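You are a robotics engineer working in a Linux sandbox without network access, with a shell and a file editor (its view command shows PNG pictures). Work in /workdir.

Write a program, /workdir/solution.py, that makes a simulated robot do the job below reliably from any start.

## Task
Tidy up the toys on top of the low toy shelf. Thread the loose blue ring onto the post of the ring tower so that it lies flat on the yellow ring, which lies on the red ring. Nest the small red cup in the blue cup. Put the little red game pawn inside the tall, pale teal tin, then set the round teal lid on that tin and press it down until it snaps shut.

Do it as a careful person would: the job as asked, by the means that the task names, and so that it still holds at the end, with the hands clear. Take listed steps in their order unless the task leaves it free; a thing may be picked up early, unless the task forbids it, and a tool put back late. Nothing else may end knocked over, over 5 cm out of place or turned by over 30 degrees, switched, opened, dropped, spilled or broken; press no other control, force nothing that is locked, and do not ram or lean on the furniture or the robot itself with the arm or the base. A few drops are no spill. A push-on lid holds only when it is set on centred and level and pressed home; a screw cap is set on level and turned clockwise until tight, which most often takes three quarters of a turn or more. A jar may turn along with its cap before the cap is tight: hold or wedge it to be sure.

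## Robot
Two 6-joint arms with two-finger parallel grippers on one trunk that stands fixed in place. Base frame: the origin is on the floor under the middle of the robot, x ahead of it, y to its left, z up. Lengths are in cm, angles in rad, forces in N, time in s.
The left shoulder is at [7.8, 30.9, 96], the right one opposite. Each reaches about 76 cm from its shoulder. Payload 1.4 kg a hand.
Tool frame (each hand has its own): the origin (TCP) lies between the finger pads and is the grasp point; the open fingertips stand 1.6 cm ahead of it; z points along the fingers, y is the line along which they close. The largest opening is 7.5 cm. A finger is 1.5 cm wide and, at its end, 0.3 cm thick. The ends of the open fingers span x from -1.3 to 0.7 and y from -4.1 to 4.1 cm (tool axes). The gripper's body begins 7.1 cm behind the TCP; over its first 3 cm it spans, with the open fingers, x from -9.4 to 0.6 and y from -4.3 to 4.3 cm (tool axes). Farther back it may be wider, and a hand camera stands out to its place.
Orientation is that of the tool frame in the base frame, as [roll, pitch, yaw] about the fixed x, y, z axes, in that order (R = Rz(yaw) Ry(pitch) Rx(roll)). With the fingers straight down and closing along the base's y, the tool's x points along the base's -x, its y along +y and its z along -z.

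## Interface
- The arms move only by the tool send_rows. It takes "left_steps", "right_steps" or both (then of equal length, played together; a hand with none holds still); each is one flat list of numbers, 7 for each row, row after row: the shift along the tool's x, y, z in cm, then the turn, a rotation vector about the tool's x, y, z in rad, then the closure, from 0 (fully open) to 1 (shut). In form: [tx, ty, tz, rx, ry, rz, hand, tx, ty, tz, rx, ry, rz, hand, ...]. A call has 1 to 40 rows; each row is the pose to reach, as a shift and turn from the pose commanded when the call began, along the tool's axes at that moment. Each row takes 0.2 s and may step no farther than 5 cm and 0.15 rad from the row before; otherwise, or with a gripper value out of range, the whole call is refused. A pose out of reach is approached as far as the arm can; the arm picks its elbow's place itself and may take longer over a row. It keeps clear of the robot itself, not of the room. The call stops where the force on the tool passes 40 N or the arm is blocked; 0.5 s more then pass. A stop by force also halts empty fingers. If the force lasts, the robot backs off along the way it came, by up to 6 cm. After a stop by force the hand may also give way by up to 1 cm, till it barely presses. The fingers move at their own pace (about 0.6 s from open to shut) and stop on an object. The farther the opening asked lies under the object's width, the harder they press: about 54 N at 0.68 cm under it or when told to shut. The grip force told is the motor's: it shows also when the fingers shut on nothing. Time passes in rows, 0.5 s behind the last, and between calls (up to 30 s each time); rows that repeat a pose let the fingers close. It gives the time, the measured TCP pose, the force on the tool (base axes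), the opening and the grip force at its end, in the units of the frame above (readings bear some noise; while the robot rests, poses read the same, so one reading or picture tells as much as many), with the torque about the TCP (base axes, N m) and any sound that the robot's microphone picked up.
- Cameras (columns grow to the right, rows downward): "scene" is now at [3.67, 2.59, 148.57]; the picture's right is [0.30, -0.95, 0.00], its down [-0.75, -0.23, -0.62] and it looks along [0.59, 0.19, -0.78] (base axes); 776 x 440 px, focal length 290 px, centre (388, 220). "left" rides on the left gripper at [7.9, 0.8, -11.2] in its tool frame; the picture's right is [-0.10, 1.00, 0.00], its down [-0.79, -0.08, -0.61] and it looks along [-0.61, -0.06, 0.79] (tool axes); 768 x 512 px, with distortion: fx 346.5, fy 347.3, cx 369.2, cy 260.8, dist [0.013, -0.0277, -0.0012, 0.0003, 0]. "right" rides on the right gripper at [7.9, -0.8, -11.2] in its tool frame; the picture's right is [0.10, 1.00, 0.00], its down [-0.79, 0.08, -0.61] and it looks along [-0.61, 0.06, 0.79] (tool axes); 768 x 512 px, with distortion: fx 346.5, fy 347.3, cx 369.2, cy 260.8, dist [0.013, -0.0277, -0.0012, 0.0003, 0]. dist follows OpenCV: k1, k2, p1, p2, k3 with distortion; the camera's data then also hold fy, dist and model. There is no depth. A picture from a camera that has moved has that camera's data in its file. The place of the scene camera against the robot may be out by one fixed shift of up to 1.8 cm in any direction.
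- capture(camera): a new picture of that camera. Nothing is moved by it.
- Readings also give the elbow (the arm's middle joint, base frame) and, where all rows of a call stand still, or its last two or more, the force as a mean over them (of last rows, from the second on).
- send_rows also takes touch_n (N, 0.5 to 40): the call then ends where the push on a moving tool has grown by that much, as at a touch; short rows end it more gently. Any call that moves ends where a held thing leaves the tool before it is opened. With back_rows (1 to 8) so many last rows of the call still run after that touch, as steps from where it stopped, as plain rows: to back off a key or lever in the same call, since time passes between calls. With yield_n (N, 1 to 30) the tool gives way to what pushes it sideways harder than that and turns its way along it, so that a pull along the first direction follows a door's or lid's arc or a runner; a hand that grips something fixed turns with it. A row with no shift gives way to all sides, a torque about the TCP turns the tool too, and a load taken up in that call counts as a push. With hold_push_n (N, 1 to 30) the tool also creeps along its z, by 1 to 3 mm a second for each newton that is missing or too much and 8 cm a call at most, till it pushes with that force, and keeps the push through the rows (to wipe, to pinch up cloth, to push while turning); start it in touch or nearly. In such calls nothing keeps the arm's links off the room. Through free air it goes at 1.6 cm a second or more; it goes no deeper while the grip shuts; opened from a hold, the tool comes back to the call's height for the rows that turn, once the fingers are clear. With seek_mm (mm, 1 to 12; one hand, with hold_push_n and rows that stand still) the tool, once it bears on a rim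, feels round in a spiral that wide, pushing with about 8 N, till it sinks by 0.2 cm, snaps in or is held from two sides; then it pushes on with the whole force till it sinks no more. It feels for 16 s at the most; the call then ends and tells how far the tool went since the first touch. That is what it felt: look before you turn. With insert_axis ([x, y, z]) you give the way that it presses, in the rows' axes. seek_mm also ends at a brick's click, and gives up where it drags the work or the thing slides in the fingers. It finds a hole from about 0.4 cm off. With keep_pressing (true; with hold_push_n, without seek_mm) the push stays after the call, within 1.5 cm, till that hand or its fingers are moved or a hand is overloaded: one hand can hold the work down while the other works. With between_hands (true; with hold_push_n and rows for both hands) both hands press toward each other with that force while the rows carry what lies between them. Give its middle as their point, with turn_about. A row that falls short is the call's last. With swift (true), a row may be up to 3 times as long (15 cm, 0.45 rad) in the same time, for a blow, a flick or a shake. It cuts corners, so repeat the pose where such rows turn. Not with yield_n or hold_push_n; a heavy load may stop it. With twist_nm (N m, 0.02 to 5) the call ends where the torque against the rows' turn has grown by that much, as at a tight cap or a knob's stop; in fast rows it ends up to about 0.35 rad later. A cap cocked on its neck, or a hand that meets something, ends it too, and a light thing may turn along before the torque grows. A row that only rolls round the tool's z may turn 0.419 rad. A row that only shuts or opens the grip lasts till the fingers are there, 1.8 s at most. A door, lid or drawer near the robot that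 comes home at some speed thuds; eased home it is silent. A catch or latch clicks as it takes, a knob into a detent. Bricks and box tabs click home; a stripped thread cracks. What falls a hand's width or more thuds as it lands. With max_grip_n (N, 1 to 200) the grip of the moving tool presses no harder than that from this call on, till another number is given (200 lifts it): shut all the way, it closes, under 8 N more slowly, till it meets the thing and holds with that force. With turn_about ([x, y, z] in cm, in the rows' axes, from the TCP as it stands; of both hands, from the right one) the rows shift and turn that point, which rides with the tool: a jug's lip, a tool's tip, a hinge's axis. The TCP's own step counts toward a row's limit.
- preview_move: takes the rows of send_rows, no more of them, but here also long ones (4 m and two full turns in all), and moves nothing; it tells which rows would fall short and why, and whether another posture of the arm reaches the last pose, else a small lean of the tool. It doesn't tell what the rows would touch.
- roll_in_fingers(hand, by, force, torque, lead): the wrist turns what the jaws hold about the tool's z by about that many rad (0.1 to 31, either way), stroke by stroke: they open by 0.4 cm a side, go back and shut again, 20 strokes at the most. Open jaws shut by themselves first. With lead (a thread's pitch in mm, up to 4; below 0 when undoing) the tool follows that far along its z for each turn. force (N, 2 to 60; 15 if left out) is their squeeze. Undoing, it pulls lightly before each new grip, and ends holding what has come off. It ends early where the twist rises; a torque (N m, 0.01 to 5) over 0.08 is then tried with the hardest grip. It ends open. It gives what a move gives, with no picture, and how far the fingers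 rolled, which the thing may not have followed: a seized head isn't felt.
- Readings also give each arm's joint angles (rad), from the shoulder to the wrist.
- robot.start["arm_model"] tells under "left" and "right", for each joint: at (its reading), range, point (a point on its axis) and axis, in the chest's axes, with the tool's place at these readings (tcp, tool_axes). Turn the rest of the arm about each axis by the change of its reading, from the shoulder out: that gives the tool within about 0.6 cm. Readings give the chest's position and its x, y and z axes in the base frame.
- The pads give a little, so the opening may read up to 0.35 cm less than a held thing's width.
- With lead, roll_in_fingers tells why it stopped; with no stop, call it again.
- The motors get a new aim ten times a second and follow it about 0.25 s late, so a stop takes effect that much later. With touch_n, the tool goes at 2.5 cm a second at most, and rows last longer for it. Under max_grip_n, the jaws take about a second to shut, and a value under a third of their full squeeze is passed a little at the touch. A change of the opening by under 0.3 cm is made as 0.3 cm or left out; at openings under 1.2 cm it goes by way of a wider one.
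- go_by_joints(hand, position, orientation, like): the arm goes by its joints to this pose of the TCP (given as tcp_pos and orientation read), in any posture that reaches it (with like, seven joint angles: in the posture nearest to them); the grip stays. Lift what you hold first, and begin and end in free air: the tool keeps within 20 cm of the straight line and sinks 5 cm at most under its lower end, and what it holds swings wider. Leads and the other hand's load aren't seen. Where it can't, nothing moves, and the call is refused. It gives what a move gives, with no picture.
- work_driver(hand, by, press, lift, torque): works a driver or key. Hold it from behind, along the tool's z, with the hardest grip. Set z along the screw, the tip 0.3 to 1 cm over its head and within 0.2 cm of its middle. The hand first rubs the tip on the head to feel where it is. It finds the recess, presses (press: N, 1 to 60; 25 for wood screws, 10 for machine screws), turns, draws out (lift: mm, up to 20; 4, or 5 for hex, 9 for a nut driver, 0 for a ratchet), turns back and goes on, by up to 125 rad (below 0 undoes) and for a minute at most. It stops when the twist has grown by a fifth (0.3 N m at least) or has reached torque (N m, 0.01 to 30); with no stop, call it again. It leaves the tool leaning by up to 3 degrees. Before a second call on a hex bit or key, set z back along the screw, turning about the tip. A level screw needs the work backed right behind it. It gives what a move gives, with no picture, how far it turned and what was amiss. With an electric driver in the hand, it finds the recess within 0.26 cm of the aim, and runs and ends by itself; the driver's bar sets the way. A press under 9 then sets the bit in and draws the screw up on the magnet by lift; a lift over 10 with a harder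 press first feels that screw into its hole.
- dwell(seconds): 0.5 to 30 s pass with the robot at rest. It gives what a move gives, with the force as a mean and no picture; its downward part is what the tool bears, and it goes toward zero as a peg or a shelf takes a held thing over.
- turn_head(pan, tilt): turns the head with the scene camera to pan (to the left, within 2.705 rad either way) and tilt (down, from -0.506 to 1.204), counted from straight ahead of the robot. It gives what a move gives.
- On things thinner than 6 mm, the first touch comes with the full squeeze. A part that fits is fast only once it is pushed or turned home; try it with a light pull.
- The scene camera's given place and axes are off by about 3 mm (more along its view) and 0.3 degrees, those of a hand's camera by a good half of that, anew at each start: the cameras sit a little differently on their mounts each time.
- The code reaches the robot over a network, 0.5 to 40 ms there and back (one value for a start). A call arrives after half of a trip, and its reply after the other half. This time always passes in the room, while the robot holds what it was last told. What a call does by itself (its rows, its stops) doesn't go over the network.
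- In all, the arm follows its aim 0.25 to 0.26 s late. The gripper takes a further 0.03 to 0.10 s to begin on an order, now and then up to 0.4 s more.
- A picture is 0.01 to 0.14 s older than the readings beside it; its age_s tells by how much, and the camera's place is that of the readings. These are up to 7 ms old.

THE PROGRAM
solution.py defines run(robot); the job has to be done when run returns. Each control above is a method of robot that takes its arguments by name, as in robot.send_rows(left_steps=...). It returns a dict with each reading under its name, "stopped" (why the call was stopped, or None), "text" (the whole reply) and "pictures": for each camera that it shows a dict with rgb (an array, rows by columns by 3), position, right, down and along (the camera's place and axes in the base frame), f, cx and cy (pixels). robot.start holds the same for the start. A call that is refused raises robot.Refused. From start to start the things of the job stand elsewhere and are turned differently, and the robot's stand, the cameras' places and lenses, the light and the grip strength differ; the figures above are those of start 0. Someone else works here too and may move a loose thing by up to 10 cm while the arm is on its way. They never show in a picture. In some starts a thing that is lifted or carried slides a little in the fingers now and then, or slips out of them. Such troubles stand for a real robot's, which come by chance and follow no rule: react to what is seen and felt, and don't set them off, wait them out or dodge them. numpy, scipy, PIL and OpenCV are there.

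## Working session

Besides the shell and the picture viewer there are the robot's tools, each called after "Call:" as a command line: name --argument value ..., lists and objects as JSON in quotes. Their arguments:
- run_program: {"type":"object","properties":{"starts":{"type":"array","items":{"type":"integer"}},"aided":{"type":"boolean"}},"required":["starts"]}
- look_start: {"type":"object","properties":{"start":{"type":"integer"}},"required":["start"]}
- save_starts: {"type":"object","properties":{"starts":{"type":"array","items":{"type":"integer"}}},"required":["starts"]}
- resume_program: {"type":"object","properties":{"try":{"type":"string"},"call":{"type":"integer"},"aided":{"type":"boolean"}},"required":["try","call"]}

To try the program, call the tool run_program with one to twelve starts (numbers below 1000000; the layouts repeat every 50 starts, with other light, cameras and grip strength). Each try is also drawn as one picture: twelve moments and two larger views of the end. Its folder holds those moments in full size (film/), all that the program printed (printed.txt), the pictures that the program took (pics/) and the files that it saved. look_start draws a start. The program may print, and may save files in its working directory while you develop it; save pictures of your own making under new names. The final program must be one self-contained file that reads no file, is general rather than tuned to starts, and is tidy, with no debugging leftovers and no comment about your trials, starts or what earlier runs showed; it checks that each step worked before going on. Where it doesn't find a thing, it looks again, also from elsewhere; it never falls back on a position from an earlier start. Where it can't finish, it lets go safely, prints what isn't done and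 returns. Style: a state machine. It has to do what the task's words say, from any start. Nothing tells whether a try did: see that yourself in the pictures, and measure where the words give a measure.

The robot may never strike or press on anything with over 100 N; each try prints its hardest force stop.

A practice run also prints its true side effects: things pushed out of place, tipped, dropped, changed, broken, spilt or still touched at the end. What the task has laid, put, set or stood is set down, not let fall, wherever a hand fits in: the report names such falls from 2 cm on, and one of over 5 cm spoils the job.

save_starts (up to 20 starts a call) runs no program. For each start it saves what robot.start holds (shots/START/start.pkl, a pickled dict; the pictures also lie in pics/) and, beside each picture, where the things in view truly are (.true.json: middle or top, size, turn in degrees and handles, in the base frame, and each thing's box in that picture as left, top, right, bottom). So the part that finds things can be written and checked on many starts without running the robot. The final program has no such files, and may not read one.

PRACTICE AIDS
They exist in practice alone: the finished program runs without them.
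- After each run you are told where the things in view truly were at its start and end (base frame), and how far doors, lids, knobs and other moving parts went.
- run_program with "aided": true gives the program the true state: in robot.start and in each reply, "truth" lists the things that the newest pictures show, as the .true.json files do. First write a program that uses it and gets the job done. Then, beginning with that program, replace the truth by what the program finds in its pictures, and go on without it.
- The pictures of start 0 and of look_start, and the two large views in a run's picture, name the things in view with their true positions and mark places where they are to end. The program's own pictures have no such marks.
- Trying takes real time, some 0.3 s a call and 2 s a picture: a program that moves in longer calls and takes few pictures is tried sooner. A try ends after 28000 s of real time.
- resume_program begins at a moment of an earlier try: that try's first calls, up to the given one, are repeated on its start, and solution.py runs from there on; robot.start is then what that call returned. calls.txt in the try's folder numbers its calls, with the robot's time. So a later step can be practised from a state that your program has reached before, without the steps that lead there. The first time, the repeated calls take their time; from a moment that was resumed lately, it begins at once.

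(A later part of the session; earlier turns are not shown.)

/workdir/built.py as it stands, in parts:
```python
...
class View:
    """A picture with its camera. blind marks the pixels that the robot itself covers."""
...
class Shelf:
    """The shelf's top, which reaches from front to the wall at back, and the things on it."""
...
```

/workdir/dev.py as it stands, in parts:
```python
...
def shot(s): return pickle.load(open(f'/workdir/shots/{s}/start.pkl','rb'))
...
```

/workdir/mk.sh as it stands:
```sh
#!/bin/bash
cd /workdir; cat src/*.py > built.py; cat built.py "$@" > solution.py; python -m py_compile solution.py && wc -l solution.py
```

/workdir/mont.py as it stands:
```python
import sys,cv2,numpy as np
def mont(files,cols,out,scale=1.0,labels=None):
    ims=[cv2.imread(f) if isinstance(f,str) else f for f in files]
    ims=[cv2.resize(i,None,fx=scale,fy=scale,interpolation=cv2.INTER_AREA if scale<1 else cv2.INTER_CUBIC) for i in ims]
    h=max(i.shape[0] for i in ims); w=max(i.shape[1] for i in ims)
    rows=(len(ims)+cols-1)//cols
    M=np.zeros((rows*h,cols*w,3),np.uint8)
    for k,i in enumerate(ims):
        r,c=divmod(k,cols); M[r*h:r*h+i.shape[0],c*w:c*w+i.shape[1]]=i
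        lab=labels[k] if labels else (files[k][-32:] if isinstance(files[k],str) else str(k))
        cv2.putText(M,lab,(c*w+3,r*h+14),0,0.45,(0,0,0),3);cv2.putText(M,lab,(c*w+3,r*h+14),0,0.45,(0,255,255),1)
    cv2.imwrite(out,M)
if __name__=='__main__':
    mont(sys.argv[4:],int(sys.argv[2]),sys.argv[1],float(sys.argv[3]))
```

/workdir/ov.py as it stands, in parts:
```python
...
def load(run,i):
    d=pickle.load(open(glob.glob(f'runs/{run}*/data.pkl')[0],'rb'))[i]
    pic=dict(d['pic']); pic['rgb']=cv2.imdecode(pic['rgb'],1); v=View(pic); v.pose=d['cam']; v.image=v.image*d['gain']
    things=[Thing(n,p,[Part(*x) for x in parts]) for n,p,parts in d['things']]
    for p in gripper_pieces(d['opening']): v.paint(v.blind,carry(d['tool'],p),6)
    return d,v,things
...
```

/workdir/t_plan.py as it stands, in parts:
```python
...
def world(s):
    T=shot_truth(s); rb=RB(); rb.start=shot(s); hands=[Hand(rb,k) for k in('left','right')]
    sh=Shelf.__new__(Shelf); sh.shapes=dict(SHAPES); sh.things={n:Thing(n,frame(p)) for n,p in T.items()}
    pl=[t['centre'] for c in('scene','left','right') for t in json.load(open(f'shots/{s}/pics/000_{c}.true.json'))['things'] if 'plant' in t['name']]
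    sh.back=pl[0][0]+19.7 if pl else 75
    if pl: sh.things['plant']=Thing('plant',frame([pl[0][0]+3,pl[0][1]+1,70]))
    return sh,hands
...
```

```bash
cd /workdir; cat src/h_tidier.py; cat hooks.py summ.py
```

```text
# ----------------------------------------------------------------------------- the state machine

HEAD_POSES = [(0.0, 1.0), (0.3, 0.85), (-0.3, 1.15)]
STANDING = spread(0.4, 0.02, 0.002, 0.001)
HELD_FAST = spread(0.04, 0.04, 0.006, 0.001)
SLID = spread(0.4, 0.4, 0.08, 0.001)
JUST_PUT = spread(0.5, 0.8, 0.1, 0.001)
LID_SHIFTS = (0, 0.2, -0.2, 0, 0.35, -0.35)
MOST_SETBACKS = 8


class State(Enum):
    SURVEY = auto()
    CHOOSE = auto()
    REACH = auto()
    GRASP = auto()
    CARRY = auto()
    LOWER = auto()
    PRESS = auto()
    RELEASE = auto()
    CHECK = auto()
    RECOVER = auto()
    PUT_BACK = auto()
    DONE = auto()


class Tidier:
    """Each state is a method that returns the next state, or raises a Setback."""

    def __init__(self, robot):
        self.robot = robot
        self.hands = [Hand(robot, side) for side in ("left", "right")]
        self.hand = self.hands[0]
        self.shelf = self.view = None
        self.job = self.plan = self.stance = None
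        self.grip = self.taken_from = None
        self.done, self.missed, self.setbacks = set(), set(), Counter()

    def run(self):
        state = State.SURVEY
        while state is not State.DONE:
            try:
                state = getattr(self, state.name.lower())()
            except (Setback, self.robot.Refused) as setback:
                print(f"{state.name}: {setback}")
                self.setbacks[self.job] += 1
                state = State.RECOVER if self.setbacks[self.job] < 2 * MOST_SETBACKS else State.DONE
        for job in JOBS:
            print(f"{'Done' if job in self.done else 'NOT done'}: {job.wording}")

    # ---- seeing

    def look(self, *needed, loose=None):
        """Takes a picture with the working hand and updates its pose, its grip and the things.

        Tells whether a thing has been moved. The loose thing may lean or lie at another height.
        """
        hand, shelf, before = self.hand, self.shelf, dict(self.shelf.things)
        view = self.view = hand.view()
        shelf.balance(view, hand.side)
        leans = [0] if hand.has_looked else [0, -0.07, 0.07]
        fit, things, camera = max((self.fit_hand_view(view, [a, b, 0], loose) for a in leans for b in leans),
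                                  key=lambda outcome: outcome[0].confirmed)
        gone = [name for name, match in fit.matches.items()
                if name in before and name != loose and match.expected > 20 and match.share < 0.35]
        lost = []
        if gone:
            view.pose = camera if fit.confirmed > 60 else hand.pose @ hand.mount
            shelf.search(view, gone)
            lost = [name for name in gone if name not in shelf.things and fit.matches[name].share < 0.2]
            shelf.things = before | shelf.things
            fit, things, camera = self.fit_hand_view(view, change_to(view.pose, hand.pose @ hand.mount)[3:], loose)
        seen = {name for name, match in fit.matches.items() if match.is_fair}
        shelf.things.update({thing.name: thing for thing in things if thing.name in seen})
        if seen:
            hand.learn(camera @ inverse(hand.mount), fit.doubt)
        view.pose = hand.pose @ hand.mount
        if self.grip is not None and self.fit_grip(view):
            seen.add(self.job.thing)
        for name in [*needed, *(name for name in lost if name not in self.missed)]:
            if name not in seen:
                self.missed.add(name)
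                raise Setback(f"the {name} does not show where it should be")
        return any(length(shelf.things[name].place - thing.place) > 2 for name, thing in before.items())

    def fit_hand_view(self, view, lean, loose):
        """Fits copies of the things to a hand's view, starting with the tool turned by lean."""
        hand = self.hand
        tool = nudged(hand.pose, np.r_[0, 0, 0, lean])
        view.pose = tool @ hand.mount
        things = [replace(thing) for thing in self.shelf.things.values() if thing.name != "plant"]
        standing = STANDING if hand.has_looked else ON_SHELF / 4
        doubts = {thing.name: JUST_PUT if thing.name == loose else standing for thing in things}
        held = None
        if self.grip is not None:
            held = Thing(self.job.thing, tool @ self.grip)
            things.append(held)
        reaches = (24, 16, 10, 6, 4, 3, 3) if hand.has_looked else (40, 30, 20, 12, 8, 5, 3, 3)
        return fit_view(view, things, doubts, reaches, hand.pose_doubt(), tool[:3, 3], held), things, view.pose

    def fit_grip(self, view):
        """Refines how the thing sits in the fingers, or finds it anew where it has slid."""
        name, others = self.job.thing, self.shelf.things.values()
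        kept, slid = (Thing(name, self.hand.pose @ self.grip) for _ in range(2))
        fit_view(view, [slid, *others], {name: SLID}, (24, 16, 10, 6, 4))
        outcomes = []
        for held, trust in ((kept, 1.0), (slid, 0.85)):
            held.parts = [replace(part, look=part.look and "plain") for part in held.parts]
            match = fit_view(view, [held, *others], {name: HELD_FAST}, (4, 3, 3)).matches[name]
            outcomes.append((trust * match.confirmed, match, held))
        _, match, held = max(outcomes, key=lambda outcome: outcome[0])
        if match.is_fair:
            self.grip = inverse(self.hand.pose) @ held.pose
        return match.is_fair

    def sees_into_tin(self):
        """Whether the last picture has the tin's dark opening where it belongs."""
        tin, lid = self.shelf.things["tin"], Thing("lid", self.hand.pose @ self.grip)
        _, _, offsets = measure(self.view, replace(tin, parts=tin.parts[:1]), [lid], 6)
        return np.isfinite(offsets).sum() > 0.5 * len(offsets)

    def look_from_head(self, pan, tilt):
        """Takes a scene picture and searches it for the toys that are not where they were."""
        self.robot.turn_head(pan=pan, tilt=tilt)
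        view = View(self.robot.capture(camera="scene")["pictures"]["scene"])
        self.shelf = shelf = self.shelf or Shelf(view)
        shelf.balance(view, "scene")
        if "plant" not in shelf.things:
            shelf.find_plant(view)
        things = [replace(thing) for thing in shelf.things.values() if thing.name != "plant"]
        fit = fit_view(view, things, {thing.name: STANDING for thing in things}, (8, 5, 3, 3),
                       spread(1.5, 1.5, 0.007, 0.007), view.pose[:3, 3])
        kept = {thing.name for thing in things if fit.matches[thing.name].share > 0.5
                and length(thing.place - shelf.things[thing.name].place) < 1}
        shelf.search(view, [name for name in self.toys_out() if name not in kept])

    def toys_out(self):
        """The toys that should stand on the shelf by themselves."""
        away = [job.thing for job in JOBS if job in self.done or (job is self.job and self.grip is not None)]
        return [name for name in TOYS if name not in away]

    def missing(self):
        return [name for name in self.toys_out() if name not in self.shelf.things]

    # ---- moving

    @property
    def planner(self):
        return Planner(self.shelf, self.hand)

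    def travel(self, joints, watching=True):
        """Goes there over the toys. False where it halts because one of them has been moved."""
        load = None if self.grip is None else Thing(self.job.thing, self.grip).points
        for stop in self.planner.route(joints, load):
            self.hand.swing_to(stop, pace=2.5 if load is None else 1.6)
            if load is not None:
                self.check_grip()
            if watching and self.look():
                return False
        return True

    def park(self):
        parked = PARKED * [self.hand.inward, 1, 1, 1, 1, 1]
        if np.abs(self.hand.joints - parked).max() > 0.1:
            self.travel(parked, watching=False)

    def pick_pose(self):
        return tool_for(self.plan.grip, self.shelf.things[self.job.thing].place, self.plan.heading)

    def place_pose(self, height):
        """The tool's pose that has the held thing's foot so high above the target's foot."""
        hold = self.stance.hold if self.job is PAWN else self.grip
        return tool_for(hold, self.shelf.things[self.job.target].place + UP * height, self.stance.heading)

    def line_up(self, goal, way, tolerance, *needed):
        """Approaches the goal till a picture shows the hand there. False where a thing has been moved."""
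        for _ in range(5):
            self.hand.approach(goal(), way)
            if self.look(*needed):
                return False
            miss = change_to(goal(), self.hand.pose)
            if length(miss[:2]) < tolerance and abs(miss[2]) < 0.3:
                return True
            tolerance *= 1.25
        raise Setback(f"the hand does not come into line with the {needed[-1]}")

    def holds(self):
        return -0.7 < self.hand.reading("gripper_width") - self.job.width < 0.4

    def check_grip(self):
        if not self.holds():
            raise Setback(f"the fingers do not hold the {self.job.thing} "
                          f"(opening {self.hand.reading('gripper_width')} cm)")

    def let_go(self, height):
        """Opens the fingers. The thing then stands so high above the shelf."""
        foot = (self.hand.pose @ self.grip)[:3, 3]
        self.hand.set_fingers(self.job.release_opening)
        self.grip = None
        self.shelf.things[self.job.thing] = Thing(self.job.thing, frame([*foot[:2], SHELF_TOP + height]))

    # ---- the states

    def survey(self):
        """With the arms out of the way, finds the toys."""
        if self.shelf is None:
            for hand in self.hands:
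                hand.reset_aim()
                hand.swing_to(np.r_[hand.joints[0], PARKED[1:]])
                hand.swing_to(PARKED * [hand.inward, 1, 1, 1, 1, 1])
        else:
            self.park()
        for head_pose in HEAD_POSES:
            self.look_from_head(*head_pose)
            if not self.missing():
                break
        for hand in self.hands:
            if not hand.has_looked:
                self.hand = hand
                self.travel(OVERLOOKING * [hand.inward, 1, 1, 1, 1, 1], watching=False)
                self.look()
                self.park()
        return State.CHOOSE

    def choose(self):
        """Plans the next job that is still to do."""
        if self.grip is not None:
            in_vain = self.setbacks[self.job] % 3 == 0 or self.job.target not in self.shelf.things
            return State.PUT_BACK if in_vain else State.CARRY
        left = [job for job in JOBS if job not in self.done and self.setbacks[job] < MOST_SETBACKS
                and (job is not LID or PAWN in self.done)]
        if not left:
            return State.DONE
        self.job = left[0]
        for name in (self.job.thing, self.job.target):
            if name not in self.shelf.things:
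                raise Setback(f"the {name} is not to be found")
        self.plan = plan_job(self.shelf, self.hands, self.job)
        if self.plan.hand is not self.hand:
            self.park()
            self.hand = self.plan.hand
        return State.REACH

    def reach(self):
        """Brings the open fingers round the thing, looking at it on the way."""
        hand, name, way = self.hand, self.job.thing, way_back(self.pick_pose())
        hand.set_fingers(self.job.opening)
        arrived = (self.travel(hand.joints_for(backed(self.pick_pose(), STAND_OFF)))
                   and self.line_up(lambda: backed(self.pick_pose(), RUN_UP), way, 0.6, name)
                   and self.line_up(self.pick_pose, way, 0.25, name))
        return State.GRASP if arrived else State.CHOOSE

    def grasp(self):
        """Shuts the fingers on the thing and lifts it."""
        hand, job = self.hand, self.job
        hand.set_fingers(0, job.force)
        self.check_grip()
        self.taken_from = hand.pose
        self.grip = inverse(hand.pose) @ self.shelf.things.pop(job.thing).pose
        self.grip[1, 3] = 0
        hand.slide_to(backed(shifted(hand.pose, UP), 3))
        self.check_grip()
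        self.look(job.thing)
        return State.CARRY

    def carry(self):
        """Takes the thing to above its target."""
        self.stance = self.planner.place_stance(self.job, self.grip)
        if self.stance.merit < 0:
            self.setbacks[self.job] += 1
            return State.PUT_BACK
        above = self.place_pose(self.job.rim + HOVER + RUN_UP)
        if not self.travel(self.hand.joints_for(above)):
            return State.CARRY
        return State.PRESS if self.job is LID else State.LOWER

    def lower(self):
        """Lines the thing up over the target's rim, and lowers it as far as the fingers can go."""
        hand, job = self.hand, self.job
        if not self.line_up(lambda: self.place_pose(job.rim + HOVER), UP, job.tolerance, job.thing, job.target):
            return State.CARRY
        for height in np.linspace(job.rim, self.stance.height, int((job.rim - self.stance.height) / 2.5) + 2)[1:]:
            hand.slide_to(self.place_pose(height), pace=0.5)
            if change_to(hand.pose, self.place_pose(height))[2] > 0.8:
                raise Setback(f"the {job.thing} does not go down")
        self.check_grip()
        return State.RELEASE

    def press(self):
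        """Sets the lid on the middle of the rim and pushes it home; failing that, a little beside it."""
        hand, job, has_pushed = self.hand, self.job, False
        forward = tool_axes(0, self.stance.heading) @ [-1, 0, 0]
        hand.sounds = ""
        for ahead in LID_SHIFTS:
            for _ in range(4):
                seat = hand.pose
                hand.slide_to(self.place_pose(job.rim + RUN_UP))
                moved = self.look(job.thing)
                if has_pushed and not self.sees_into_tin():
                    hand.slide_to(seat, pace=0.4)
                    return State.RELEASE
                if moved:
                    return State.CARRY
                goal = shifted(self.place_pose(job.rim - 0.2), ahead * forward)
                hand.approach(goal, UP)
                if length(change_to(goal, hand.pose)[:2]) < job.tolerance:
                    break
            self.push_home()
            if "snap" in hand.sounds:
                return State.RELEASE
            has_pushed = True
        raise Setback("the lid does not snap shut")

    def push_home(self):
        """Pushes harder and harder till the lid snaps or the arm can do no more, then eases off."""
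        with suppress(Setback):
            for force in (6, 11, 15, 19, 23, 27):
                if "snap" not in self.hand.sounds:
                    self.hand.push_down(force)
        self.hand.push_down(2)

    def release(self):
        """Opens the fingers and draws them away."""
        hand, job = self.hand, self.job
        clear = self.place_pose(job.rim + HOVER) if job is PAWN else shifted(hand.pose, 2.5 * UP)
        self.let_go(job.seat)
        hand.slide_to(clear)
        hand.slide_to(backed(hand.pose, 4))
        return State.CHECK

    def check(self):
        """Makes sure that the thing is where it belongs."""
        job, things = self.job, self.shelf.things
        if job is PAWN:
            del things[job.thing]
        else:
            self.look(job.thing, loose=job.thing)
            thing, target = self.shelf.things[job.thing], self.shelf.things[job.target]
            miss = thing.place - target.place - UP * job.seat
            if length(miss[:2]) > 0.8 or abs(miss[2]) > 0.7 or length(thing.axis[:2]) > 0.15:
                raise Setback(f"the {job.thing} does not sit right on the {job.target}")
            self.shelf.join(job.thing, job.target)
        self.done.add(job)
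        return State.SURVEY

    def recover(self):
        """Gets the hand free after a setback."""
        hand = self.hand
        if self.grip is not None and not self.holds():
            self.grip = None
        if self.grip is None and hand.opening == 0:
            hand.set_fingers(self.job.release_opening)
        if hand.pose[2, 3] < TRAVEL_HEIGHT + 1:
            hand.slide_to(shifted(hand.pose, 3 * UP))
        return State.SURVEY

    def put_back(self):
        """Sets the held thing down where it was taken from."""
        hand = self.hand
        self.travel(hand.joints_for(backed(self.taken_from, STAND_OFF)), watching=False)
        hand.slide_to(self.taken_from, pace=0.5)
        self.let_go(0)
        hand.slide_to(backed(hand.pose, 5))
        return State.SURVEY


def run(robot):
    Tidier(robot).run()


# ---- development hooks
import pickle, sys
np.set_printoptions(precision=2, suppress=True, linewidth=200)
_NAMES={('tower ring',6.4):'ring',('ring tower',11.0):'tower',('stacking cup',5.2):'red cup',('stacking cup',6.0):'blue cup',('game pawn',2.6):'pawn',('tea caddy',10.0):'tin',('tea caddy lid',10.4):'lid'}
_LOG=open('log.txt','w'); _DATA=[]; _T=[0.0]; _TRUTH={}; _LAST={}
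def _log(*a): print('%6.1f'%_T[0],*a,file=_LOG,flush=True)
class _Robot:
    def __init__(s,r): s._r=r; s.start=r.start; s.Refused=r.Refused
    def __getattr__(s,n):
        f=getattr(s._r,n)
        def call(**k):
            rep=f(**k); _T[0]=rep.get('t',_T[0]); _LAST['rep']=rep
            if rep.get('pictures'): _LAST['pic']=list(rep['pictures'].values())[0]
            for t in rep.get('truth') or []:
                nm=_NAMES.get((t['name'],t['size'][0]))
                if nm and 'centre' in t: _TRUTH[nm]=np.r_[t['centre'][:2],t['foot_top_z'][0],t['tilt']]
            extra={a:b for a,b in rep.items() if 'sound' in a or 'heard' in a}
            if rep.get('stopped') or extra: _log('   !',n,rep.get('stopped'),extra)
            return rep
        return call
def _wrap(cls,name,after):
    f=getattr(cls,name)
    def g(self,*a,**k):
        try: r=f(self,*a,**k)
        except Exception as e:
            after(self,a,k,e); raise
        after(self,a,k,r); return r
    setattr(cls,name,g)
def _after_look(s,a,k,r):
    h=s.hand; fit,things,view=_LAST['fit']; n=len(_DATA)
    if s.grip is not None: things=things[:-1]+[Thing(s.job.thing,view.pose@inverse(h.mount)@s.grip)]
    _DATA.append(dict(t=_T[0],pic={**_LAST['pic'],'rgb':cv2.imencode('.jpg',np.asarray(_LAST['pic']['rgb']),[1,97])[1]},cam=view.pose,things=[(t.name,t.pose,[(p.look,p.profile) for p in t.parts]) for t in things],tool=h.pose,opening=h.reading('gripper_width'),truth=dict(_TRUTH),mount=h.mount,gain=s.shelf.gains[h.side],job=s.job and s.job.thing,held=s.grip is not None))
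    _log('  look',n,h.side,'d',fit.change[:3],np.degrees(fit.change[3:]).round(1),' '.join('%s:%d/%d'%(n,m.confirmed,m.expected) for n,m in fit.matches.items() if m.expected))
    if s.job:
        j=s.job; tg=s.shelf.things.get(j.target); th=Thing(j.thing,h.pose@s.grip) if s.grip is not None else s.shelf.things.get(j.thing)
        if th and tg:
            _log('       rel',th.place-tg.place,'lean',np.degrees(th.axis[:2]).round(1),'grip',(inverse(h.pose)@th.pose)[:3,3],'true',_TRUTH[j.thing]-_TRUTH[j.target] if j.thing in _TRUTH and j.target in _TRUTH else '')
def _after_fit(s,a,k,r):
    if not isinstance(r,Exception):
        if s.hand.has_looked or _LAST.get('fitpic') is not a[0] or r[0].confirmed>_LAST['fit'][0].confirmed:
            import copy; _LAST['fit']=(r[0],r[1],copy.copy(a[0])); _LAST['fitpic']=a[0]
_wrap(Tidier,'look',_after_look); _wrap(Tidier,'fit_hand_view',_after_fit)
_wrap(Tidier,'look_from_head',lambda s,a,k,r:_log('  head',{n:t.place.round(1).tolist() for n,t in s.shelf.things.items()}))
_wrap(Hand,'slide_to',lambda s,a,k,r:_log('    slide miss',change_to(s.pose,a[0])[:3],np.degrees(change_to(s.pose,a[0])[3:]).round(1),'F',s.reading('ft_force'),'w',s.reading('gripper_width')))
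_wrap(Hand,'swing_to',lambda s,a,k,r:_log('    swing',s.side,s.pose[:3,3],'miss',change_to(s.pose,s.pose_at(a[0]))[:3],'w',s.reading('gripper_width')))
_wrap(Hand,'set_fingers',lambda s,a,k,r:_log('    fingers',a,s.reading('gripper_width'),s.reading('grasp_force')))
def _after_state(nm):
    def f(s,a,k,r):
        _log(nm.upper(),'->',r)
        if nm=='choose' and s.plan: _log('  plan',s.job.thing,s.plan.hand.side,'tilt %.0f head %.0f merit %.1f'%(np.degrees(np.arccos(-s.plan.grip[2,2])),np.degrees(s.plan.heading),s.plan.merit))
        if nm=='carry' and s.stance and s.stance.hold is not None: _log('  stance merit %.1f head %.0f height %.1f'%(s.stance.merit,np.degrees(s.stance.heading),s.stance.height))
    return f
for _s in State:
    if _s is not State.DONE: _wrap(Tidier,_s.name.lower(),_after_state(_s.name.lower()))
_run=run
def run(robot):
    try: _run(_Robot(robot))
    finally: pickle.dump(_DATA,open('data.pkl','wb'))

_wrap(Hand,'push_down',lambda s,a,k,r:_log('    push',a,s.pose[:3,3],'F',s.reading('ft_force'),s.sounds))

def _true(s,tag):
    s.robot.capture(camera=s.hand.side); j=s.job; d=_TRUTH[j.thing]-_TRUTH[j.target]; h=s.stance.heading; c,n=np.cos(h),np.sin(h)
    _log('    @',tag,'along %.2f across %.2f z %.1f tilt %.0f'%(d[0]*c+d[1]*n,-d[0]*n+d[1]*c,d[2],d[3]),'target',_TRUTH[j.target],s.hand.sounds)
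_ph=Tidier.push_home
def _push_home(s):
    if _TRUTH: _true(s,'set')
    _ph(s)
Tidier.push_home=_push_home
import sys,glob,re,pickle,numpy as np
np.set_printoptions(precision=1,suppress=True,linewidth=200)
for pat in sys.argv[1:]:
  for d in sorted(glob.glob(f'runs/{pat}*'),key=lambda x:(x.split('_')[0],int(x.split('start')[1]))):
    L=open(d+'/log.txt').read().split('\n'); o=[]; looks=0
    for l in L:
        m=re.match(r'\s*([\d.]+) (\s*)(.*)',l)
        if not m: continue
        t,ind,x=m.groups()
        if x.startswith('look'): looks+=1
        if x.startswith('plan'): w=x.split(); o.append('['+w[1][:4]+' '+w[-7][0]+w[-5]+']')
        elif x.startswith('!'): o.append('!'+t+x[1:].replace('send_rows','').replace('None','').replace("{'heard':",'').replace('{}','')[:70])
        elif not ind and '-> State.' not in x: o.append('<'+t+' '+x[:90]+'>')
        elif x.startswith('CARRY -> State.CARRY') or x.startswith('REACH -> State.CHOOSE') or x.startswith('LOWER -> State.CARRY') or 'PUT_BACK' in x: o.append('~'+t+x[:5])
    P=open(d+'/printed.txt').read()
    print(d[5:],'done',P.count('Done:'),'looks',looks,' '.join(o), P[-400:] if 'Traceback' in P else '')
```

```bash
cd /workdir; grep -v "slide miss\|swing" runs/016_start9/log.txt | sed -n 1,200p | cut -c1-220 | tail -60; cat t_plan.py
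```

```text
 254.2 CHOOSE -> State.REACH
 254.2   plan lid right tilt 46 head 13 merit 2.8
 255.3     fingers (4.859999999999999,) 4.83 0.0
 260.8   look 34 right d [-0.06 -0.02  0.12] [ 0.1 -0.4 -0.1] tin:140/168 lid:23/24
 260.8        rel [ -2.98 -13.95   0.04] lean [-0. -0.] grip [10.28  0.08 14.55] true [ -3.2 -13.9   0.    0. ]
 262.6   look 35 right d [ 0.01  0.04 -0.1 ] [0.  0.1 0.1] tin:68/82 lid:82/88
 262.6        rel [ -3.02 -13.88   0.04] lean [-0. -0.] grip [4.44 0.16 9.02] true [ -3.2 -13.9   0.    0. ]
 264.8   look 36 right d [ 0.02 -0.03  0.04] [ 0.   0.1 -0.1] tin:60/71 lid:105/112
 264.8        rel [ -3.02 -13.87   0.04] lean [-0. -0.] grip [2.6  0.03 5.03] true [ -3.2 -13.9   0.    0. ]
 266.7   look 37 right d [-0.04  0.02 -0.07] [-0.   0.2 -0.1] tin:59/67 lid:89/122
 266.7        rel [ -3.06 -13.85   0.05] lean [-0.1 -0. ] grip [ 1.69 -0.02  2.46] true [ -3.2 -13.9   0.    0. ]
 266.7 REACH -> State.GRASP
 268.5     fingers (0, 45) 2.42 40.8
 270.6   look 38 right d [0.01 0.02 0.05] [ 0.  -0.   0.1] tin:59/73
 270.6        rel [ -4.42 -14.22   3.41] lean [ 0.4 -0.1] grip [1.94 0.   2.39] true [ -4.6 -14.3   3.3   1. ]
 270.6 GRASP -> State.CARRY
 270.6 CARRY -> State.PUT_BACK
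 270.6   stance merit -0.7 head 24 height 12.8
 281.7     fingers (3.46,) 3.42 0.0
 284.1 PUT_BACK -> State.SURVEY
 292.7   head {'plant': [54.4, 60.1, 70.0], 'tin': [64.8, -3.6, 70.0], 'ring': [42.5, 13.7, 70.0], 'tower': [58.7, 26.6, 70.0], 'pawn': [40.7, -14.6, 70.0], 'blue cup': [50.3, 1.1, 70.0], 'lid': [61.6, -17.4, 70.0]}
 292.7 SURVEY -> State.CHOOSE
 292.7 CHOOSE -> State.REACH
 292.7   plan lid right tilt 46 head 13 merit 2.7
 294.0     fingers (4.859999999999999,) 4.83 0.1
 299.6   look 39 right d [ 0.05 -0.13  0.03] [-0.  -0.3 -0.1] tin:145/172 lid:26/27
 299.6        rel [ -3.15 -13.85   0.04] lean [-0. -0.] grip [ 9.95  0.34 14.5 ] true [ -3.4 -13.8   0.    0. ]
 301.4   look 40 right d [-0.    0.   -0.03] [-0.   0.1  0.2] tin:72/82 lid:81/87
 301.4        rel [ -3.16 -13.79   0.04] lean [-0. -0.] grip [4.43 0.32 8.98] true [ -3.4 -13.8   0.    0. ]
 303.6   look 41 right d [ 0.04 -0.01  0.06] [0.  0.  0.2] tin:58/69 lid:102/112
 303.6        rel [ -3.11 -13.79   0.05] lean [-0. -0.] grip [ 2.6  -0.21  5.08] true [ -3.4 -13.8   0.    0. ]
 305.4   look 42 right d [-0.01  0.04 -0.04] [-0.   0.1 -0. ] tin:59/67 lid:92/124
 305.4        rel [ -3.12 -13.78   0.05] lean [-0. -0.] grip [ 1.63 -0.16  2.41] true [ -3.4 -13.8   0.    0. ]
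 305.4 REACH -> State.GRASP
 307.1     fingers (0, 45) 2.42 40.5
 309.3   look 43 right d [ 0.    0.   -0.01] [0.  0.  0.1] tin:61/73
 309.3        rel [ -4.42 -14.05   3.51] lean [0.5 0. ] grip [2.   0.   2.25] true [ -4.6 -14.1   3.4   1. ]
 309.3 GRASP -> State.CARRY
 309.3 CARRY -> State.PUT_BACK
 309.3   stance merit -0.8 head 24 height 12.8
 320.2     fingers (3.46,) 3.42 0.1
 322.5 PUT_BACK -> State.SURVEY
 331.2   head {'plant': [54.4, 60.1, 70.0], 'tin': [64.8, -3.7, 70.0], 'ring': [42.5, 13.7, 70.0], 'tower': [58.7, 26.6, 70.0], 'pawn': [40.7, -14.6, 70.0], 'blue cup': [50.3, 1.1, 70.0], 'lid': [61.5, -17.4, 70.0]}
 331.2 SURVEY -> State.CHOOSE
 331.2 CHOOSE -> State.REACH
 331.2   plan lid right tilt 46 head 13 merit 2.7
 332.5     fingers (4.859999999999999,) 4.83 0.0
 338.1   look 44 right d [-0.03 -0.13 -0.05] [ 0.  -0.2 -0.2] tin:147/169 lid:24/25
 338.1        rel [ -3.14 -13.77   0.04] lean [-0. -0.] grip [10.29  0.22 14.6 ] true [ -3.4 -13.7   0.    0. ]
 339.9   look 45 right d [0.01 0.06 0.09] [-0.   0.   0.1] tin:73/80 lid:88/93
 339.9        rel [ -3.15 -13.72   0.04] lean [ 0. -0.] grip [4.26 0.22 8.99] true [ -3.4 -13.7   0.    0. ]
 342.1   look 46 right d [ 0.05 -0.05 -0.03] [0.  0.1 0.2] tin:61/71 lid:104/112
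 342.1        rel [ -3.08 -13.71   0.05] lean [-0. -0.] grip [2.67 0.1  4.95] true [ -3.4 -13.7   0.    0. ]
 343.9   look 47 right d [0.   0.02 0.08] [-0.   0.1 -0.1] tin:61/67 lid:89/122
 343.9        rel [ -3.09 -13.69   0.05] lean [-0.1 -0. ] grip [ 1.45 -0.05  2.56] true [ -3.4 -13.7   0.    0. ]
 343.9 REACH -> State.GRASP
 345.7     fingers (0, 45) 2.45 41.0
 347.8   look 48 right d [-0.01 -0.   -0.18] [-0.1  0.   0.2] tin:65/71
 347.8        rel [ -4.48 -13.95   3.42] lean [0.4 0. ] grip [1.72 0.01 2.46] true [ -4.8 -13.9   3.3   1. ]
 347.8 GRASP -> State.CARRY
from dev import *
import time,sys
np.set_printoptions(precision=1,suppress=True,linewidth=200)
class RB: pass
def world(s):
    T=shot_truth(s); rb=RB(); rb.start=shot(s); hands=[Hand(rb,k) for k in('left','right')]
    sh=Shelf.__new__(Shelf); sh.shapes=dict(SHAPES); sh.things={n:Thing(n,frame(p)) for n,p in T.items()}
    pl=[t['centre'] for c in('scene','left','right') for t in json.load(open(f'shots/{s}/pics/000_{c}.true.json'))['things'] if 'plant' in t['name']]
    sh.back=pl[0][0]+19.7 if pl else 75
    if pl: sh.things['plant']=Thing('plant',frame([pl[0][0]+3,pl[0][1]+1,70]))
    return sh,hands
if __name__=='__main__':
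  for s in range(40):
    sh,hands=world(s); o=[]; t0=time.time()
    for job in JOBS:
        if job.thing not in sh.things or job.target not in sh.things: o.append('-'); continue
        try: p=plan_job(sh,hands,job)
        except Setback: o.append('NONE'); continue
        pl=Planner(sh,p.hand); st=pl.place_stance(job,p.grip); th=sh.things[job.thing]
        a=tool_for(p.grip,th.place,p.heading); b=tool_for(st.hold,sh.things[job.target].place+UP*st.height,st.heading)
        g=pl.gaps([p.hand.joints_for(a)],job.opening,near=[job.thing])[0]
        o.append('%s %2.0f m%.1f g%.1f l%.2f/%.2f'%(p.hand.side[0],np.degrees(np.arccos(-a[2,2])),p.merit,g,p.hand.leeway(a),p.hand.leeway(b))+(' t%2.0f f%.1f'%(np.degrees(np.arccos(-b[2,2])),st.height-job.seat) if job.wall else ''))
        sh.things.pop(job.thing)
    print(s,' | '.join(o),'%.1fs'%(time.time()-t0),flush=True)
```

```bash
cd /workdir; grep -v "swing" runs/016_start17/log.txt | cut -c1-220 | head -70; ls runs/016_start17 runs/016_start17/film; cat runs/016_start17/printed.txt | head -30
```

```text
  13.8   head {'plant': [55.9, 61.9, 70.0], 'ring': [43.8, 12.5, 70.0], 'tin': [64.8, -0.1, 70.0], 'tower': [57.7, 28.0, 70.0], 'pawn': [42.8, -15.4, 70.0], 'lid': [61.0, -17.2, 70.0], 'blue cup': [45.4, -1.0, 70.0], 're
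  18.5   look 0 left d [ 1.12  0.61 -0.15] [-2.5  4.2  0.8] ring:60/62 tin:84/111 tower:109/121 pawn:34/36 lid:4/7 blue cup:32/37 red cup:28/33
  28.0   look 1 right d [ 1.47 -0.47 -0.42] [-5.6 -4.2  2.4] ring:47/50 tin:90/112 tower:2/3 pawn:29/32 lid:39/45 blue cup:39/42 red cup:8/9
  33.2 SURVEY -> State.CHOOSE
  33.2 CHOOSE -> State.REACH
  33.2   plan red cup left tilt 30 head -17 merit 7.4
  34.3     fingers (7.5,) 7.51 0.1
  39.6   look 2 left d [ 0.35 -0.    0.18] [-0.   0.5 -0. ] tin:87/113 tower:108/121 lid:71/75 blue cup:17/25 red cup:53/70
  39.6        rel [12.89 15.08 -0.  ] lean [-0. -0.] grip [ 4.53 -0.44 17.73] true [12.8 14.8  0.   0. ]
  41.3   look 3 left d [ 0.03 -0.03 -0.02] [ 0.2 -0.   0. ] tin:52/64 tower:121/133 lid:68/75 red cup:72/86
  41.3        rel [12.84 15.06 -0.  ] lean [-0. -0.] grip [ 3.74 -0.43 11.06] true [12.8 14.8  0.   0. ]
  43.5     slide miss [-0.11  0.01 -0.04] [-0.   0.1 -0.1] F [-1.0, 0.3, 1.1] w 7.51
  43.5   look 4 left d [ 0.01  0.04 -0.03] [ 0.1 -0.   0.1] tin:40/47 tower:75/82 lid:62/69 red cup:83/96
  43.5        rel [12.86 14.96 -0.  ] lean [-0.  0.] grip [ 2.24 -0.12  6.93] true [12.8 14.8  0.   0. ]
  45.3     slide miss [-0.06  0.06 -0.09] [ 0.1  0.3 -0. ] F [-5.0, 1.7, 1.9] w 7.51
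  45.3   look 5 left d [ 0.04 -0.06  0.03] [-0.1 -0.  -0. ] tin:32/40 tower:42/44 lid:57/70 red cup:89/100
  45.3        rel [12.81 15.02  0.01] lean [-0.  0.] grip [1.69 0.06 4.12] true [12.8 14.8  0.   0. ]
  45.3 REACH -> State.GRASP
  47.9     fingers (0, 15) 4.91 13.2
  50.0     slide miss [-0.17  0.18 -0.38] [0.2 0.7 0.1] F [3.2, -1.1, -2.0] w 4.91
  50.0   look 6 left d [-0.06  0.01 -0.07] [0.  0.1 0. ] tin:41/53 tower:66/73 lid:62/69
  50.0        rel [11.74 15.32  3.48] lean [ 0.8 -0.3] grip [2.21 0.02 3.93] true [11.7 15.   3.4  1. ]
  50.0 GRASP -> State.CARRY
  53.0    ! send_rows stopped in row 6 (left hand): the held thing left the tool; the commanded pose is now the measured one {}
  53.7 CARRY -> the left arm was stopped: stopped in row 6 (left hand): the held thing left the tool; the commanded pose is now the measured one
  53.7   stance merit 3.8 head -38 height 1.7
  55.9     fingers (6.1,) 6.08 0.0
  57.6     slide miss [-0.12  0.04 -0.16] [0.1 0.2 0. ] F [-0.2, -0.6, -2.8] w 6.08
  57.6 RECOVER -> State.SURVEY
  64.1   head {'plant': [55.9, 61.9, 70.0], 'ring': [44.0, 12.2, 70.0], 'tin': [64.3, 0.1, 70.0], 'tower': [57.4, 27.4, 70.0], 'pawn': [43.0, -15.3, 70.0], 'lid': [60.8, -16.4, 70.0], 'blue cup': [45.4, -1.1, 70.0], 'red
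  64.1 SURVEY -> State.CHOOSE
  64.1 CHOOSE -> State.REACH
  64.1   plan red cup left tilt 22 head -17 merit 7.5
  65.5     fingers (7.5,) 7.49 0.1
  70.8   look 7 left d [-0.   -0.01  0.07] [-0.3  0.1  0. ] tin:75/99 tower:137/150 lid:71/76 blue cup:42/51 red cup:33/67
  70.8        rel [10.72 14.98 -0.  ] lean [-0. -0.] grip [ 3.49 -0.34 17.85] true [11.2 15.  -1.2 87. ]
  72.4   look 8 left d [0.04 0.06 0.06] [0.1 0.2 0. ] tin:47/65 tower:180/193 lid:72/78 blue cup:24/37 red cup:36/81
  72.4        rel [11.07 15.23 -0.  ] lean [-0. -0.] grip [ 2.35 -0.23 11.24] true [11.2 15.  -1.2 87. ]
  74.6     slide miss [-0.03 -0.1   0.06] [-0.3 -0.1 -0.1] F [-3.6, 1.9, 0.8] w 7.49
  74.6   look 9 left d [ 0.06 -0.05  0.01] [ 0.  -0.1  0. ] tin:40/46 tower:115/124 lid:72/80 blue cup:3/8 red cup:34/95
  74.6        rel [11.06 15.36  0.  ] lean [-0. -0.] grip [1.9  0.27 7.2 ] true [11.2 15.  -1.2 87. ]
  76.5     slide miss [-0.13 -0.13 -0.15] [-0.1  0.1 -0.1] F [-4.8, 2.1, 1.0] w 7.49
  76.5   look 10 left d [-0.03 -0.   -0.03] [ 0.  -0.1 -0. ] ring:8/9 tin:31/38 tower:82/87 lid:66/75 red cup:28/100
  76.5        rel [11.06 15.36  0.  ] lean [-0. -0.] grip [1.04 0.17 4.31] true [11.2 15.  -1.2 87. ]
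  76.5 REACH -> the red cup does not show where it should be
  78.4     slide miss [-0.06  0.15 -0.15] [0.1 0.4 0. ] F [0.8, -0.2, -2.9] w 7.49
  78.4 RECOVER -> State.SURVEY
  86.7   head {'plant': [55.9, 61.9, 70.0], 'ring': [44.0, 12.2, 70.0], 'tin': [64.2, 0.2, 70.0], 'tower': [57.3, 27.4, 70.0], 'pawn': [43.0, -15.3, 70.0], 'lid': [60.8, -16.4, 70.0], 'blue cup': [45.4, -1.1, 70.0], 'red
  86.7 SURVEY -> State.CHOOSE
  86.7 CHOOSE -> State.REACH
  86.7   plan red cup left tilt 22 head -17 merit 7.5
  87.8     fingers (7.5,) 7.49 0.0
  93.2   look 11 left d [-0.06 -0.01 -0.03] [-0.2 -0.  -0. ] tin:77/96 tower:138/153 lid:69/74 blue cup:51/60 red cup:32/67
  93.2        rel [10.72 14.97 -0.  ] lean [-0. -0.] grip [ 3.15 -0.2  17.71] true [11.2 15.  -1.2 87. ]
  94.8   look 12 left d [-0.01 -0.04  0.02] [ 0.1  0.2 -0. ] tin:53/66 tower:178/191 lid:70/77 blue cup:20/37 red cup:34/82
  94.8        rel [11.   15.18 -0.  ] lean [-0. -0.] grip [ 2.53 -0.15 11.33] true [11.2 15.  -1.2 87. ]
  97.0     slide miss [-0.16 -0.08 -0.05] [-0.2  0.1 -0.1] F [-4.3, 3.1, 1.7] w 7.49
  97.0   look 13 left d [0.05 0.04 0.01] [-0.   0.   0.1] tin:38/45 tower:122/131 lid:73/80 blue cup:0/12 red cup:33/94
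  97.0        rel [10.98 15.34 -0.  ] lean [-0. -0.] grip [1.7  0.23 7.16] true [11.2 15.  -1.2 87. ]
  98.8     slide miss [ 0.13 -0.16  0.1 ] [-0.1 -0.2  0. ] F [-2.6, 0.9, 0.6] w 7.49
  98.8   look 14 left d [-0.02 -0.01 -0.02] [ 0.  -0.1  0. ] ring:4/5 tin:38/42 tower:81/86 lid:65/73 red cup:34/100
  98.8        rel [10.98 15.34 -0.  ] lean [-0. -0.] grip [1.4  0.12 4.45] true [11.2 15.  -1.2 87. ]
  98.8 REACH -> the red cup does not show where it should be
 100.8     slide miss [-0.16  0.16 -0.26] [ 0.   0.4 -0.1] F [-0.8, -1.2, -1.4] w 7.49
 100.8 RECOVER -> State.SURVEY
 109.1   head {'plant': [55.9, 61.9, 70.0], 'ring': [44.0, 12.2, 70.0], 'tin': [64.2, 0.1, 70.0], 'tower': [57.3, 27.4, 70.0], 'pawn': [43.0, -15.3, 70.0], 'lid': [60.7, -16.4, 70.0], 'blue cup': [45.4, -1.0, 70.0], 'red
 109.1 SURVEY -> State.CHOOSE
 109.1 CHOOSE -> State.REACH
 109.1   plan red cup left tilt 22 head -17 merit 7.5
 110.2     fingers (7.5,) 7.49 0.1
runs/016_start17:
calls.txt
data.pkl
film
film.png
log.txt
pics
printed.txt
solution.py

runs/016_start17/film:
00_0s.png
01_14s.png
02_40s.png
03_64s.png
04_86s.png
05_99s.png
06_116s.png
07_132s.png
08_154s.png
09_187s.png
10_211s.png
11_225s.png
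CARRY: the left arm was stopped: stopped in row 6 (left hand): the held thing left the tool; the commanded pose is now the measured one
REACH: the red cup does not show where it should be
REACH: the red cup does not show where it should be
REACH: the red cup does not show where it should be
REACH: the red cup does not show where it should be
REACH: the red cup does not show where it should be
REACH: the red cup does not show where it should be
REACH: the red cup does not show where it should be
NOT done: nest the red cup in the blue cup
NOT done: press the lid onto the tin
```

```bash
cd /workdir; grep "@" runs/016_start{3,20,26,33}/log.txt | cut -c1-170 | tail -24; cat dev.py | head -40; cat ov.py; grep -n "pawn" runs/013_start8/log.txt | grep plan; grep -n "RELEASE\|CHECK\|LOWER" runs/013_start8/log.txt; ls runs/013_start8/pics | wc -l
```

```text
runs/016_start3/log.txt:  73.1     @ cup pushed 4 along 0.00 across 0.00 z 1.4 tilt 1 target [ 49.5 -10.1  70.    0. ] 
runs/016_start3/log.txt:  76.5     @ cup let go along 0.08 across 0.07 z 1.1 tilt 3 target [ 49.5 -10.1  70.    0. ] 
runs/016_start3/log.txt:  84.7     @ cup tapped along 0.08 across 0.07 z 1.0 tilt 3 target [ 49.5 -10.1  70.    0. ] 
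runs/016_start3/log.txt:  90.4     @ cup left along 0.08 across 0.07 z 1.0 tilt 3 target [ 49.5 -10.1  70.    0. ] 
runs/016_start3/log.txt: 132.1     @ set along 0.00 across 0.00 z 12.8 tilt 0 target [61.  -5.3 70.   0. ] snap
runs/016_start20/log.txt:  73.9     @ cup low along 0.00 across 0.00 z 1.3 tilt 1 target [39.2 -2.2 70.   0. ] 
runs/016_start20/log.txt:  75.7     @ cup pushed 4 along 0.00 across 0.00 z 1.3 tilt 1 target [39.2 -2.2 70.   0. ] 
runs/016_start20/log.txt:  78.6     @ cup let go along 0.00 across 0.00 z 1.1 tilt 1 target [39.2 -2.3 70.   0. ] 
runs/016_start20/log.txt:  86.8     @ cup tapped along -0.07 across 0.07 z 1.0 tilt 2 target [39.2 -2.3 70.   0. ] 
runs/016_start20/log.txt:  92.5     @ cup left along 0.00 across 0.00 z 1.0 tilt 2 target [39.2 -2.3 70.   0. ] 
runs/016_start20/log.txt: 139.1     @ set along 0.00 across 0.00 z 12.8 tilt 0 target [ 56.9 -10.8  70.    0. ] snap
runs/016_start26/log.txt:  70.7     @ cup low along 0.08 across 0.06 z 1.8 tilt 1 target [48.2 -5.7 70.   0. ] 
runs/016_start26/log.txt:  72.4     @ cup pushed 4 along 0.00 across 0.00 z 1.3 tilt 1 target [48.1 -5.4 70.   0. ] 
runs/016_start26/log.txt:  75.2     @ cup let go along 0.00 across 0.00 z 0.9 tilt 0 target [48.2 -5.4 70.   0. ] 
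runs/016_start26/log.txt:  83.2     @ cup tapped along 0.00 across 0.00 z 0.8 tilt 0 target [48.2 -5.4 70.   0. ] 
runs/016_start26/log.txt:  88.8     @ cup left along 0.00 across 0.00 z 0.8 tilt 0 target [48.3 -5.4 70.   0. ] 
runs/016_start26/log.txt: 125.9     @ set along 0.00 across 0.00 z 12.9 tilt 0 target [58.3 -8.  70.   0. ] 
runs/016_start33/log.txt:  61.4     @ cup low along -0.08 across -0.06 z 1.6 tilt 2 target [52.4 -5.3 70.   0. ] 
runs/016_start33/log.txt:  63.1     @ cup pushed 4 along -0.06 across 0.08 z 1.4 tilt 1 target [52.4 -5.3 70.   1. ] 
runs/016_start33/log.txt:  66.0     @ cup let go along -0.06 across 0.08 z 0.9 tilt 0 target [52.8 -4.9 70.   2. ] 
runs/016_start33/log.txt:  74.0     @ cup tapped along 0.00 across 0.00 z 0.8 tilt 1 target [51.7 -1.7 70.   0. ] 
runs/016_start33/log.txt:  79.5     @ cup left along -0.08 across -0.06 z 0.9 tilt 0 target [51.7 -1.6 70.   0. ] 
runs/016_start33/log.txt: 162.1     @ set along 0.00 across 0.00 z 12.8 tilt 0 target [66.6 -8.2 70.   0. ] snap
runs/016_start33/log.txt: 203.9     @ set along 0.13 across 0.06 z 12.8 tilt 0 target [66.2 -8.3 70.   1. ] 
import glob,json,pickle,sys
src=''.join(open(f).read() for f in sorted(glob.glob('/workdir/src/*.py')))
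open('/workdir/built.py','w').write(src)
from built import *
from mont import mont
np.set_printoptions(precision=2,suppress=True,linewidth=170)
NAMES={('tower ring',6.4):'ring',('tower ring',7.8):'tower',('stacking cup',5.2):'red cup',('stacking cup',6.0):'blue cup',('game pawn',2.6):'pawn',('tea caddy',10.0):'tin',('tea caddy lid',10.4):'lid'}
def truth_things(lst):
    T={}
    for t in lst:
        n=NAMES.get((t['name'],t['size'][0]))
        if n and 'centre' in t: T[n]=np.array([*t['centre'][:2],70. if n=='tower' else t['foot_top_z'][0]])
    return T
def shot_truth(s):
    T={}
    for c in ('scene','left','right'): T.update(truth_things(json.load(open(f'/workdir/shots/{s}/pics/000_{c}.true.json'))['things']))
    return T
def shot(s): return pickle.load(open(f'/workdir/shots/{s}/start.pkl','rb'))
def rdpose(rd,k): return frame(rd[k+'_tcp_pos'],Rotation.from_euler('xyz',rd[k+'_orientation']).as_matrix())
def draw(view,things,scale=2,reach=3):
    im=cv2.resize(np.clip(view.image[...,::-1],0,255).astype(np.uint8),None,fx=scale,fy=scale,interpolation=cv2.INTER_CUBIC)
    P=lambda p:tuple(np.round((p+0.5)*scale-0.5).astype(int).tolist())
    cs,_=cv2.findContours(cv2.resize(view.blind,None,fx=scale,fy=scale),cv2.RETR_LIST,cv2.CHAIN_APPROX_SIMPLE); cv2.drawContours(im,cs,-1,(255,0,255),1)
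    for t in things:
        pts,nor,off=measure(view,t,things,reach)[:3]
        for p,o in zip(view.project(pts),off):
            cv2.circle(im,P(p),1,(0,0,255) if not np.isfinite(o) else (0,255,0) if abs(o)<1 else (0,255,255),-1)
    return im
from dev import *
import sys
def load(run,i):
    d=pickle.load(open(glob.glob(f'runs/{run}*/data.pkl')[0],'rb'))[i]
    pic=dict(d['pic']); pic['rgb']=cv2.imdecode(pic['rgb'],1); v=View(pic); v.pose=d['cam']; v.image=v.image*d['gain']
    things=[Thing(n,p,[Part(*x) for x in parts]) for n,p,parts in d['things']]
    for p in gripper_pieces(d['opening']): v.paint(v.blind,carry(d['tool'],p),6)
    return d,v,things
if __name__=='__main__':
    ims=[]
    for i in map(int,sys.argv[2:]):
        d,v,things=load(sys.argv[1],i); im=draw(v,things,scale=1); ims.append(im[:400,60:700].copy())
    mont(ims,2 if len(ims)<5 else 3,'v/ov.png',1.2 if len(ims)<5 else 0.95,labels=sys.argv[2:])
5:  15.4   head {'plant': [49.4, 56.4, 70.0], 'tower': [51.5, 22.8, 70.0], 'ring': [39.7, 22.9, 70.0], 'tin': [59.5, -3.5, 70.0], 'pawn': [39.1, -25.3, 70.0], 'lid': [54.8, -22.1, 70.0], 'blue cup': [41.1, -14.6, 70.0], 'red cup': [52.7, 8.1, 70.0]}
62:  80.0   head {'plant': [49.4, 56.4, 70.0], 'tower': [51.5, 22.4, 70.0], 'tin': [59.2, -3.2, 70.0], 'pawn': [39.4, -24.9, 70.0], 'lid': [54.7, -21.5, 70.0], 'blue cup': [41.2, -14.5, 70.0], 'red cup': [52.6, 8.1, 70.0]}
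115: 132.1   head {'plant': [49.4, 56.4, 70.0], 'tower': [51.3, 22.4, 70.0], 'tin': [59.1, -3.4, 70.0], 'pawn': [39.4, -24.8, 70.0], 'lid': [54.5, -21.6, 70.0], 'blue cup': [41.3, -14.5, 70.0]}
118: 132.1   plan pawn right tilt 22 head 9 merit 4.3
134: 152.5   head {'plant': [49.4, 56.4, 70.0], 'tower': [51.4, 22.7, 70.0], 'tin': [59.0, -3.7, 70.0], 'lid': [54.4, -21.6, 70.0], 'blue cup': [41.2, -14.8, 70.0], 'pawn': [40.1, -30.0, 70.0]}
137: 152.5   plan pawn right tilt 22 head 0 merit 4.3
40:  55.5 CARRY -> State.LOWER
52:  67.1 LOWER -> State.RELEASE
56:  71.9 RELEASE -> State.CHECK
59:  71.9 CHECK -> State.SURVEY
98: 111.3 CARRY -> State.LOWER
105: 117.1 LOWER -> State.RELEASE
109: 121.9 RELEASE -> State.CHECK
112: 121.9 CHECK -> State.SURVEY
166: 178.2 CARRY -> State.LOWER
182: 193.4 LOWER -> State.RELEASE
186: 199.6 RELEASE -> State.CHECK
187: 199.6 CHECK -> State.SURVEY
221: 230.2 CARRY -> State.LOWER
230: 235.5 LOWER -> State.PRESS
238: 246.0 PRESS -> State.RELEASE
242: 251.2 RELEASE -> State.CHECK
245: 251.2 CHECK -> the tin does not show where it should be
275: 279.2 CARRY -> State.LOWER
285: 286.3 LOWER -> the tin does not show where it should be
178
```

```bash
cd /workdir; ./mk.sh >/dev/null; cat > /tmp/t9.py <<'E'
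from t_plan import *
import cv2
sh,hands=world(9); print(sh.back,{n:t.place for n,t in sh.things.items()})
v=View(shot(9)['pictures']['scene']); print(Shelf(v).back)
E
PYTHONPATH=. python /tmp/t9.py; grep "head" runs/016_start9/log.txt | head -3 | cut -c1-300; python - <<'E'
import pickle,cv2,numpy as np
D=pickle.load(open('/workdir/runs/013_start8/data.pkl','rb'))
print([(i,d['job'],d['held']) for i,d in enumerate(D)])
E
```

```text
  13.7   head {'plant': [54.4, 60.1, 70.0], 'tin': [65.1, -3.5, 70.0], 'ring': [42.5, 13.8, 70.0], 'tower': [58.7, 26.8, 70.0], 'pawn': [40.6, -15.0, 70.0], 'lid': [62.3, -17.8, 70.0], 'blue cup': [49.8, 1.4, 70.0], 'red cup': [64.9, 10.5, 70.0]}
  33.1   plan red cup left tilt 46 head -6 merit 7.0
  58.4   stance merit 3.8 head -33 height 0.9
[(0, None, False), (1, None, False), (2, 'ring', False), (3, 'ring', False), (4, 'ring', False), (5, 'ring', False), (6, 'ring', True), (7, 'ring', True), (8, 'ring', True), (9, 'ring', True), (10, 'ring', True), (11, 'ring', False), (12, 'red cup', False), (13, 'red cup', False), (14, 'red cup', False), (15, 'red cup', False), (16, 'red cup', False), (17, 'red cup', True), (18, 'red cup', True), (19, 'red cup', True), (20, 'red cup', True), (21, 'red cup', True), (22, 'red cup', False), (23, 'pawn', False), (24, 'pawn', False), (25, 'pawn', False), (26, 'pawn', False), (27, 'pawn', False), (28, 'pawn', False), (29, 'pawn', False), (30, 'pawn', True), (31, 'pawn', True), (32, 'pawn', True), (33, 'pawn', True), (34, 'pawn', True), (35, 'pawn', True), (36, 'pawn', True), (37, 'lid', False), (38, 'lid', False), (39, 'lid', False), (40, 'lid', False), (41, 'lid', True), (42, 'lid', True), (43, 'lid', True), (44, 'lid', True), (45, 'lid', True), (46, 'lid', True), (47, 'lid', False), (48, 'lid', False), (49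, 'lid', False), (50, 'lid', False), (51, 'lid', True), (52, 'lid', True), (53, 'lid', True), (54, 'lid', True), (55, 'lid', True)]Traceback (most recent call last):
  File "/tmp/t9.py", line 1, in <module>
    from t_plan import *
  File "/workdir/t_plan.py", line 1, in <module>
    from dev import *
  File "/workdir/dev.py", line 4, in <module>
    from built import *
  File "/workdir/built.py", line 11, in <module>
    import cv2
ModuleNotFoundError: No module named 'cv2'
```

```bash
cd /workdir; cp /tmp/t9.py t9.py; python t9.py; python ov.py 013_start8 33 36 40 41
```

```text
70.0 {'ring': array([41.7, 14.2, 70. ]), 'tower': array([57.9, 27. , 70. ]), 'red cup': array([63.9, 10.9, 70. ]), 'pawn': array([ 39.7, -14.3,  70. ]), 'tin': array([63.9, -3. , 70. ]), 'blue cup': array([48.9,  1.9, 70. ]), 'plant': array([53.3, 60.8, 70. ])}
69.5
```

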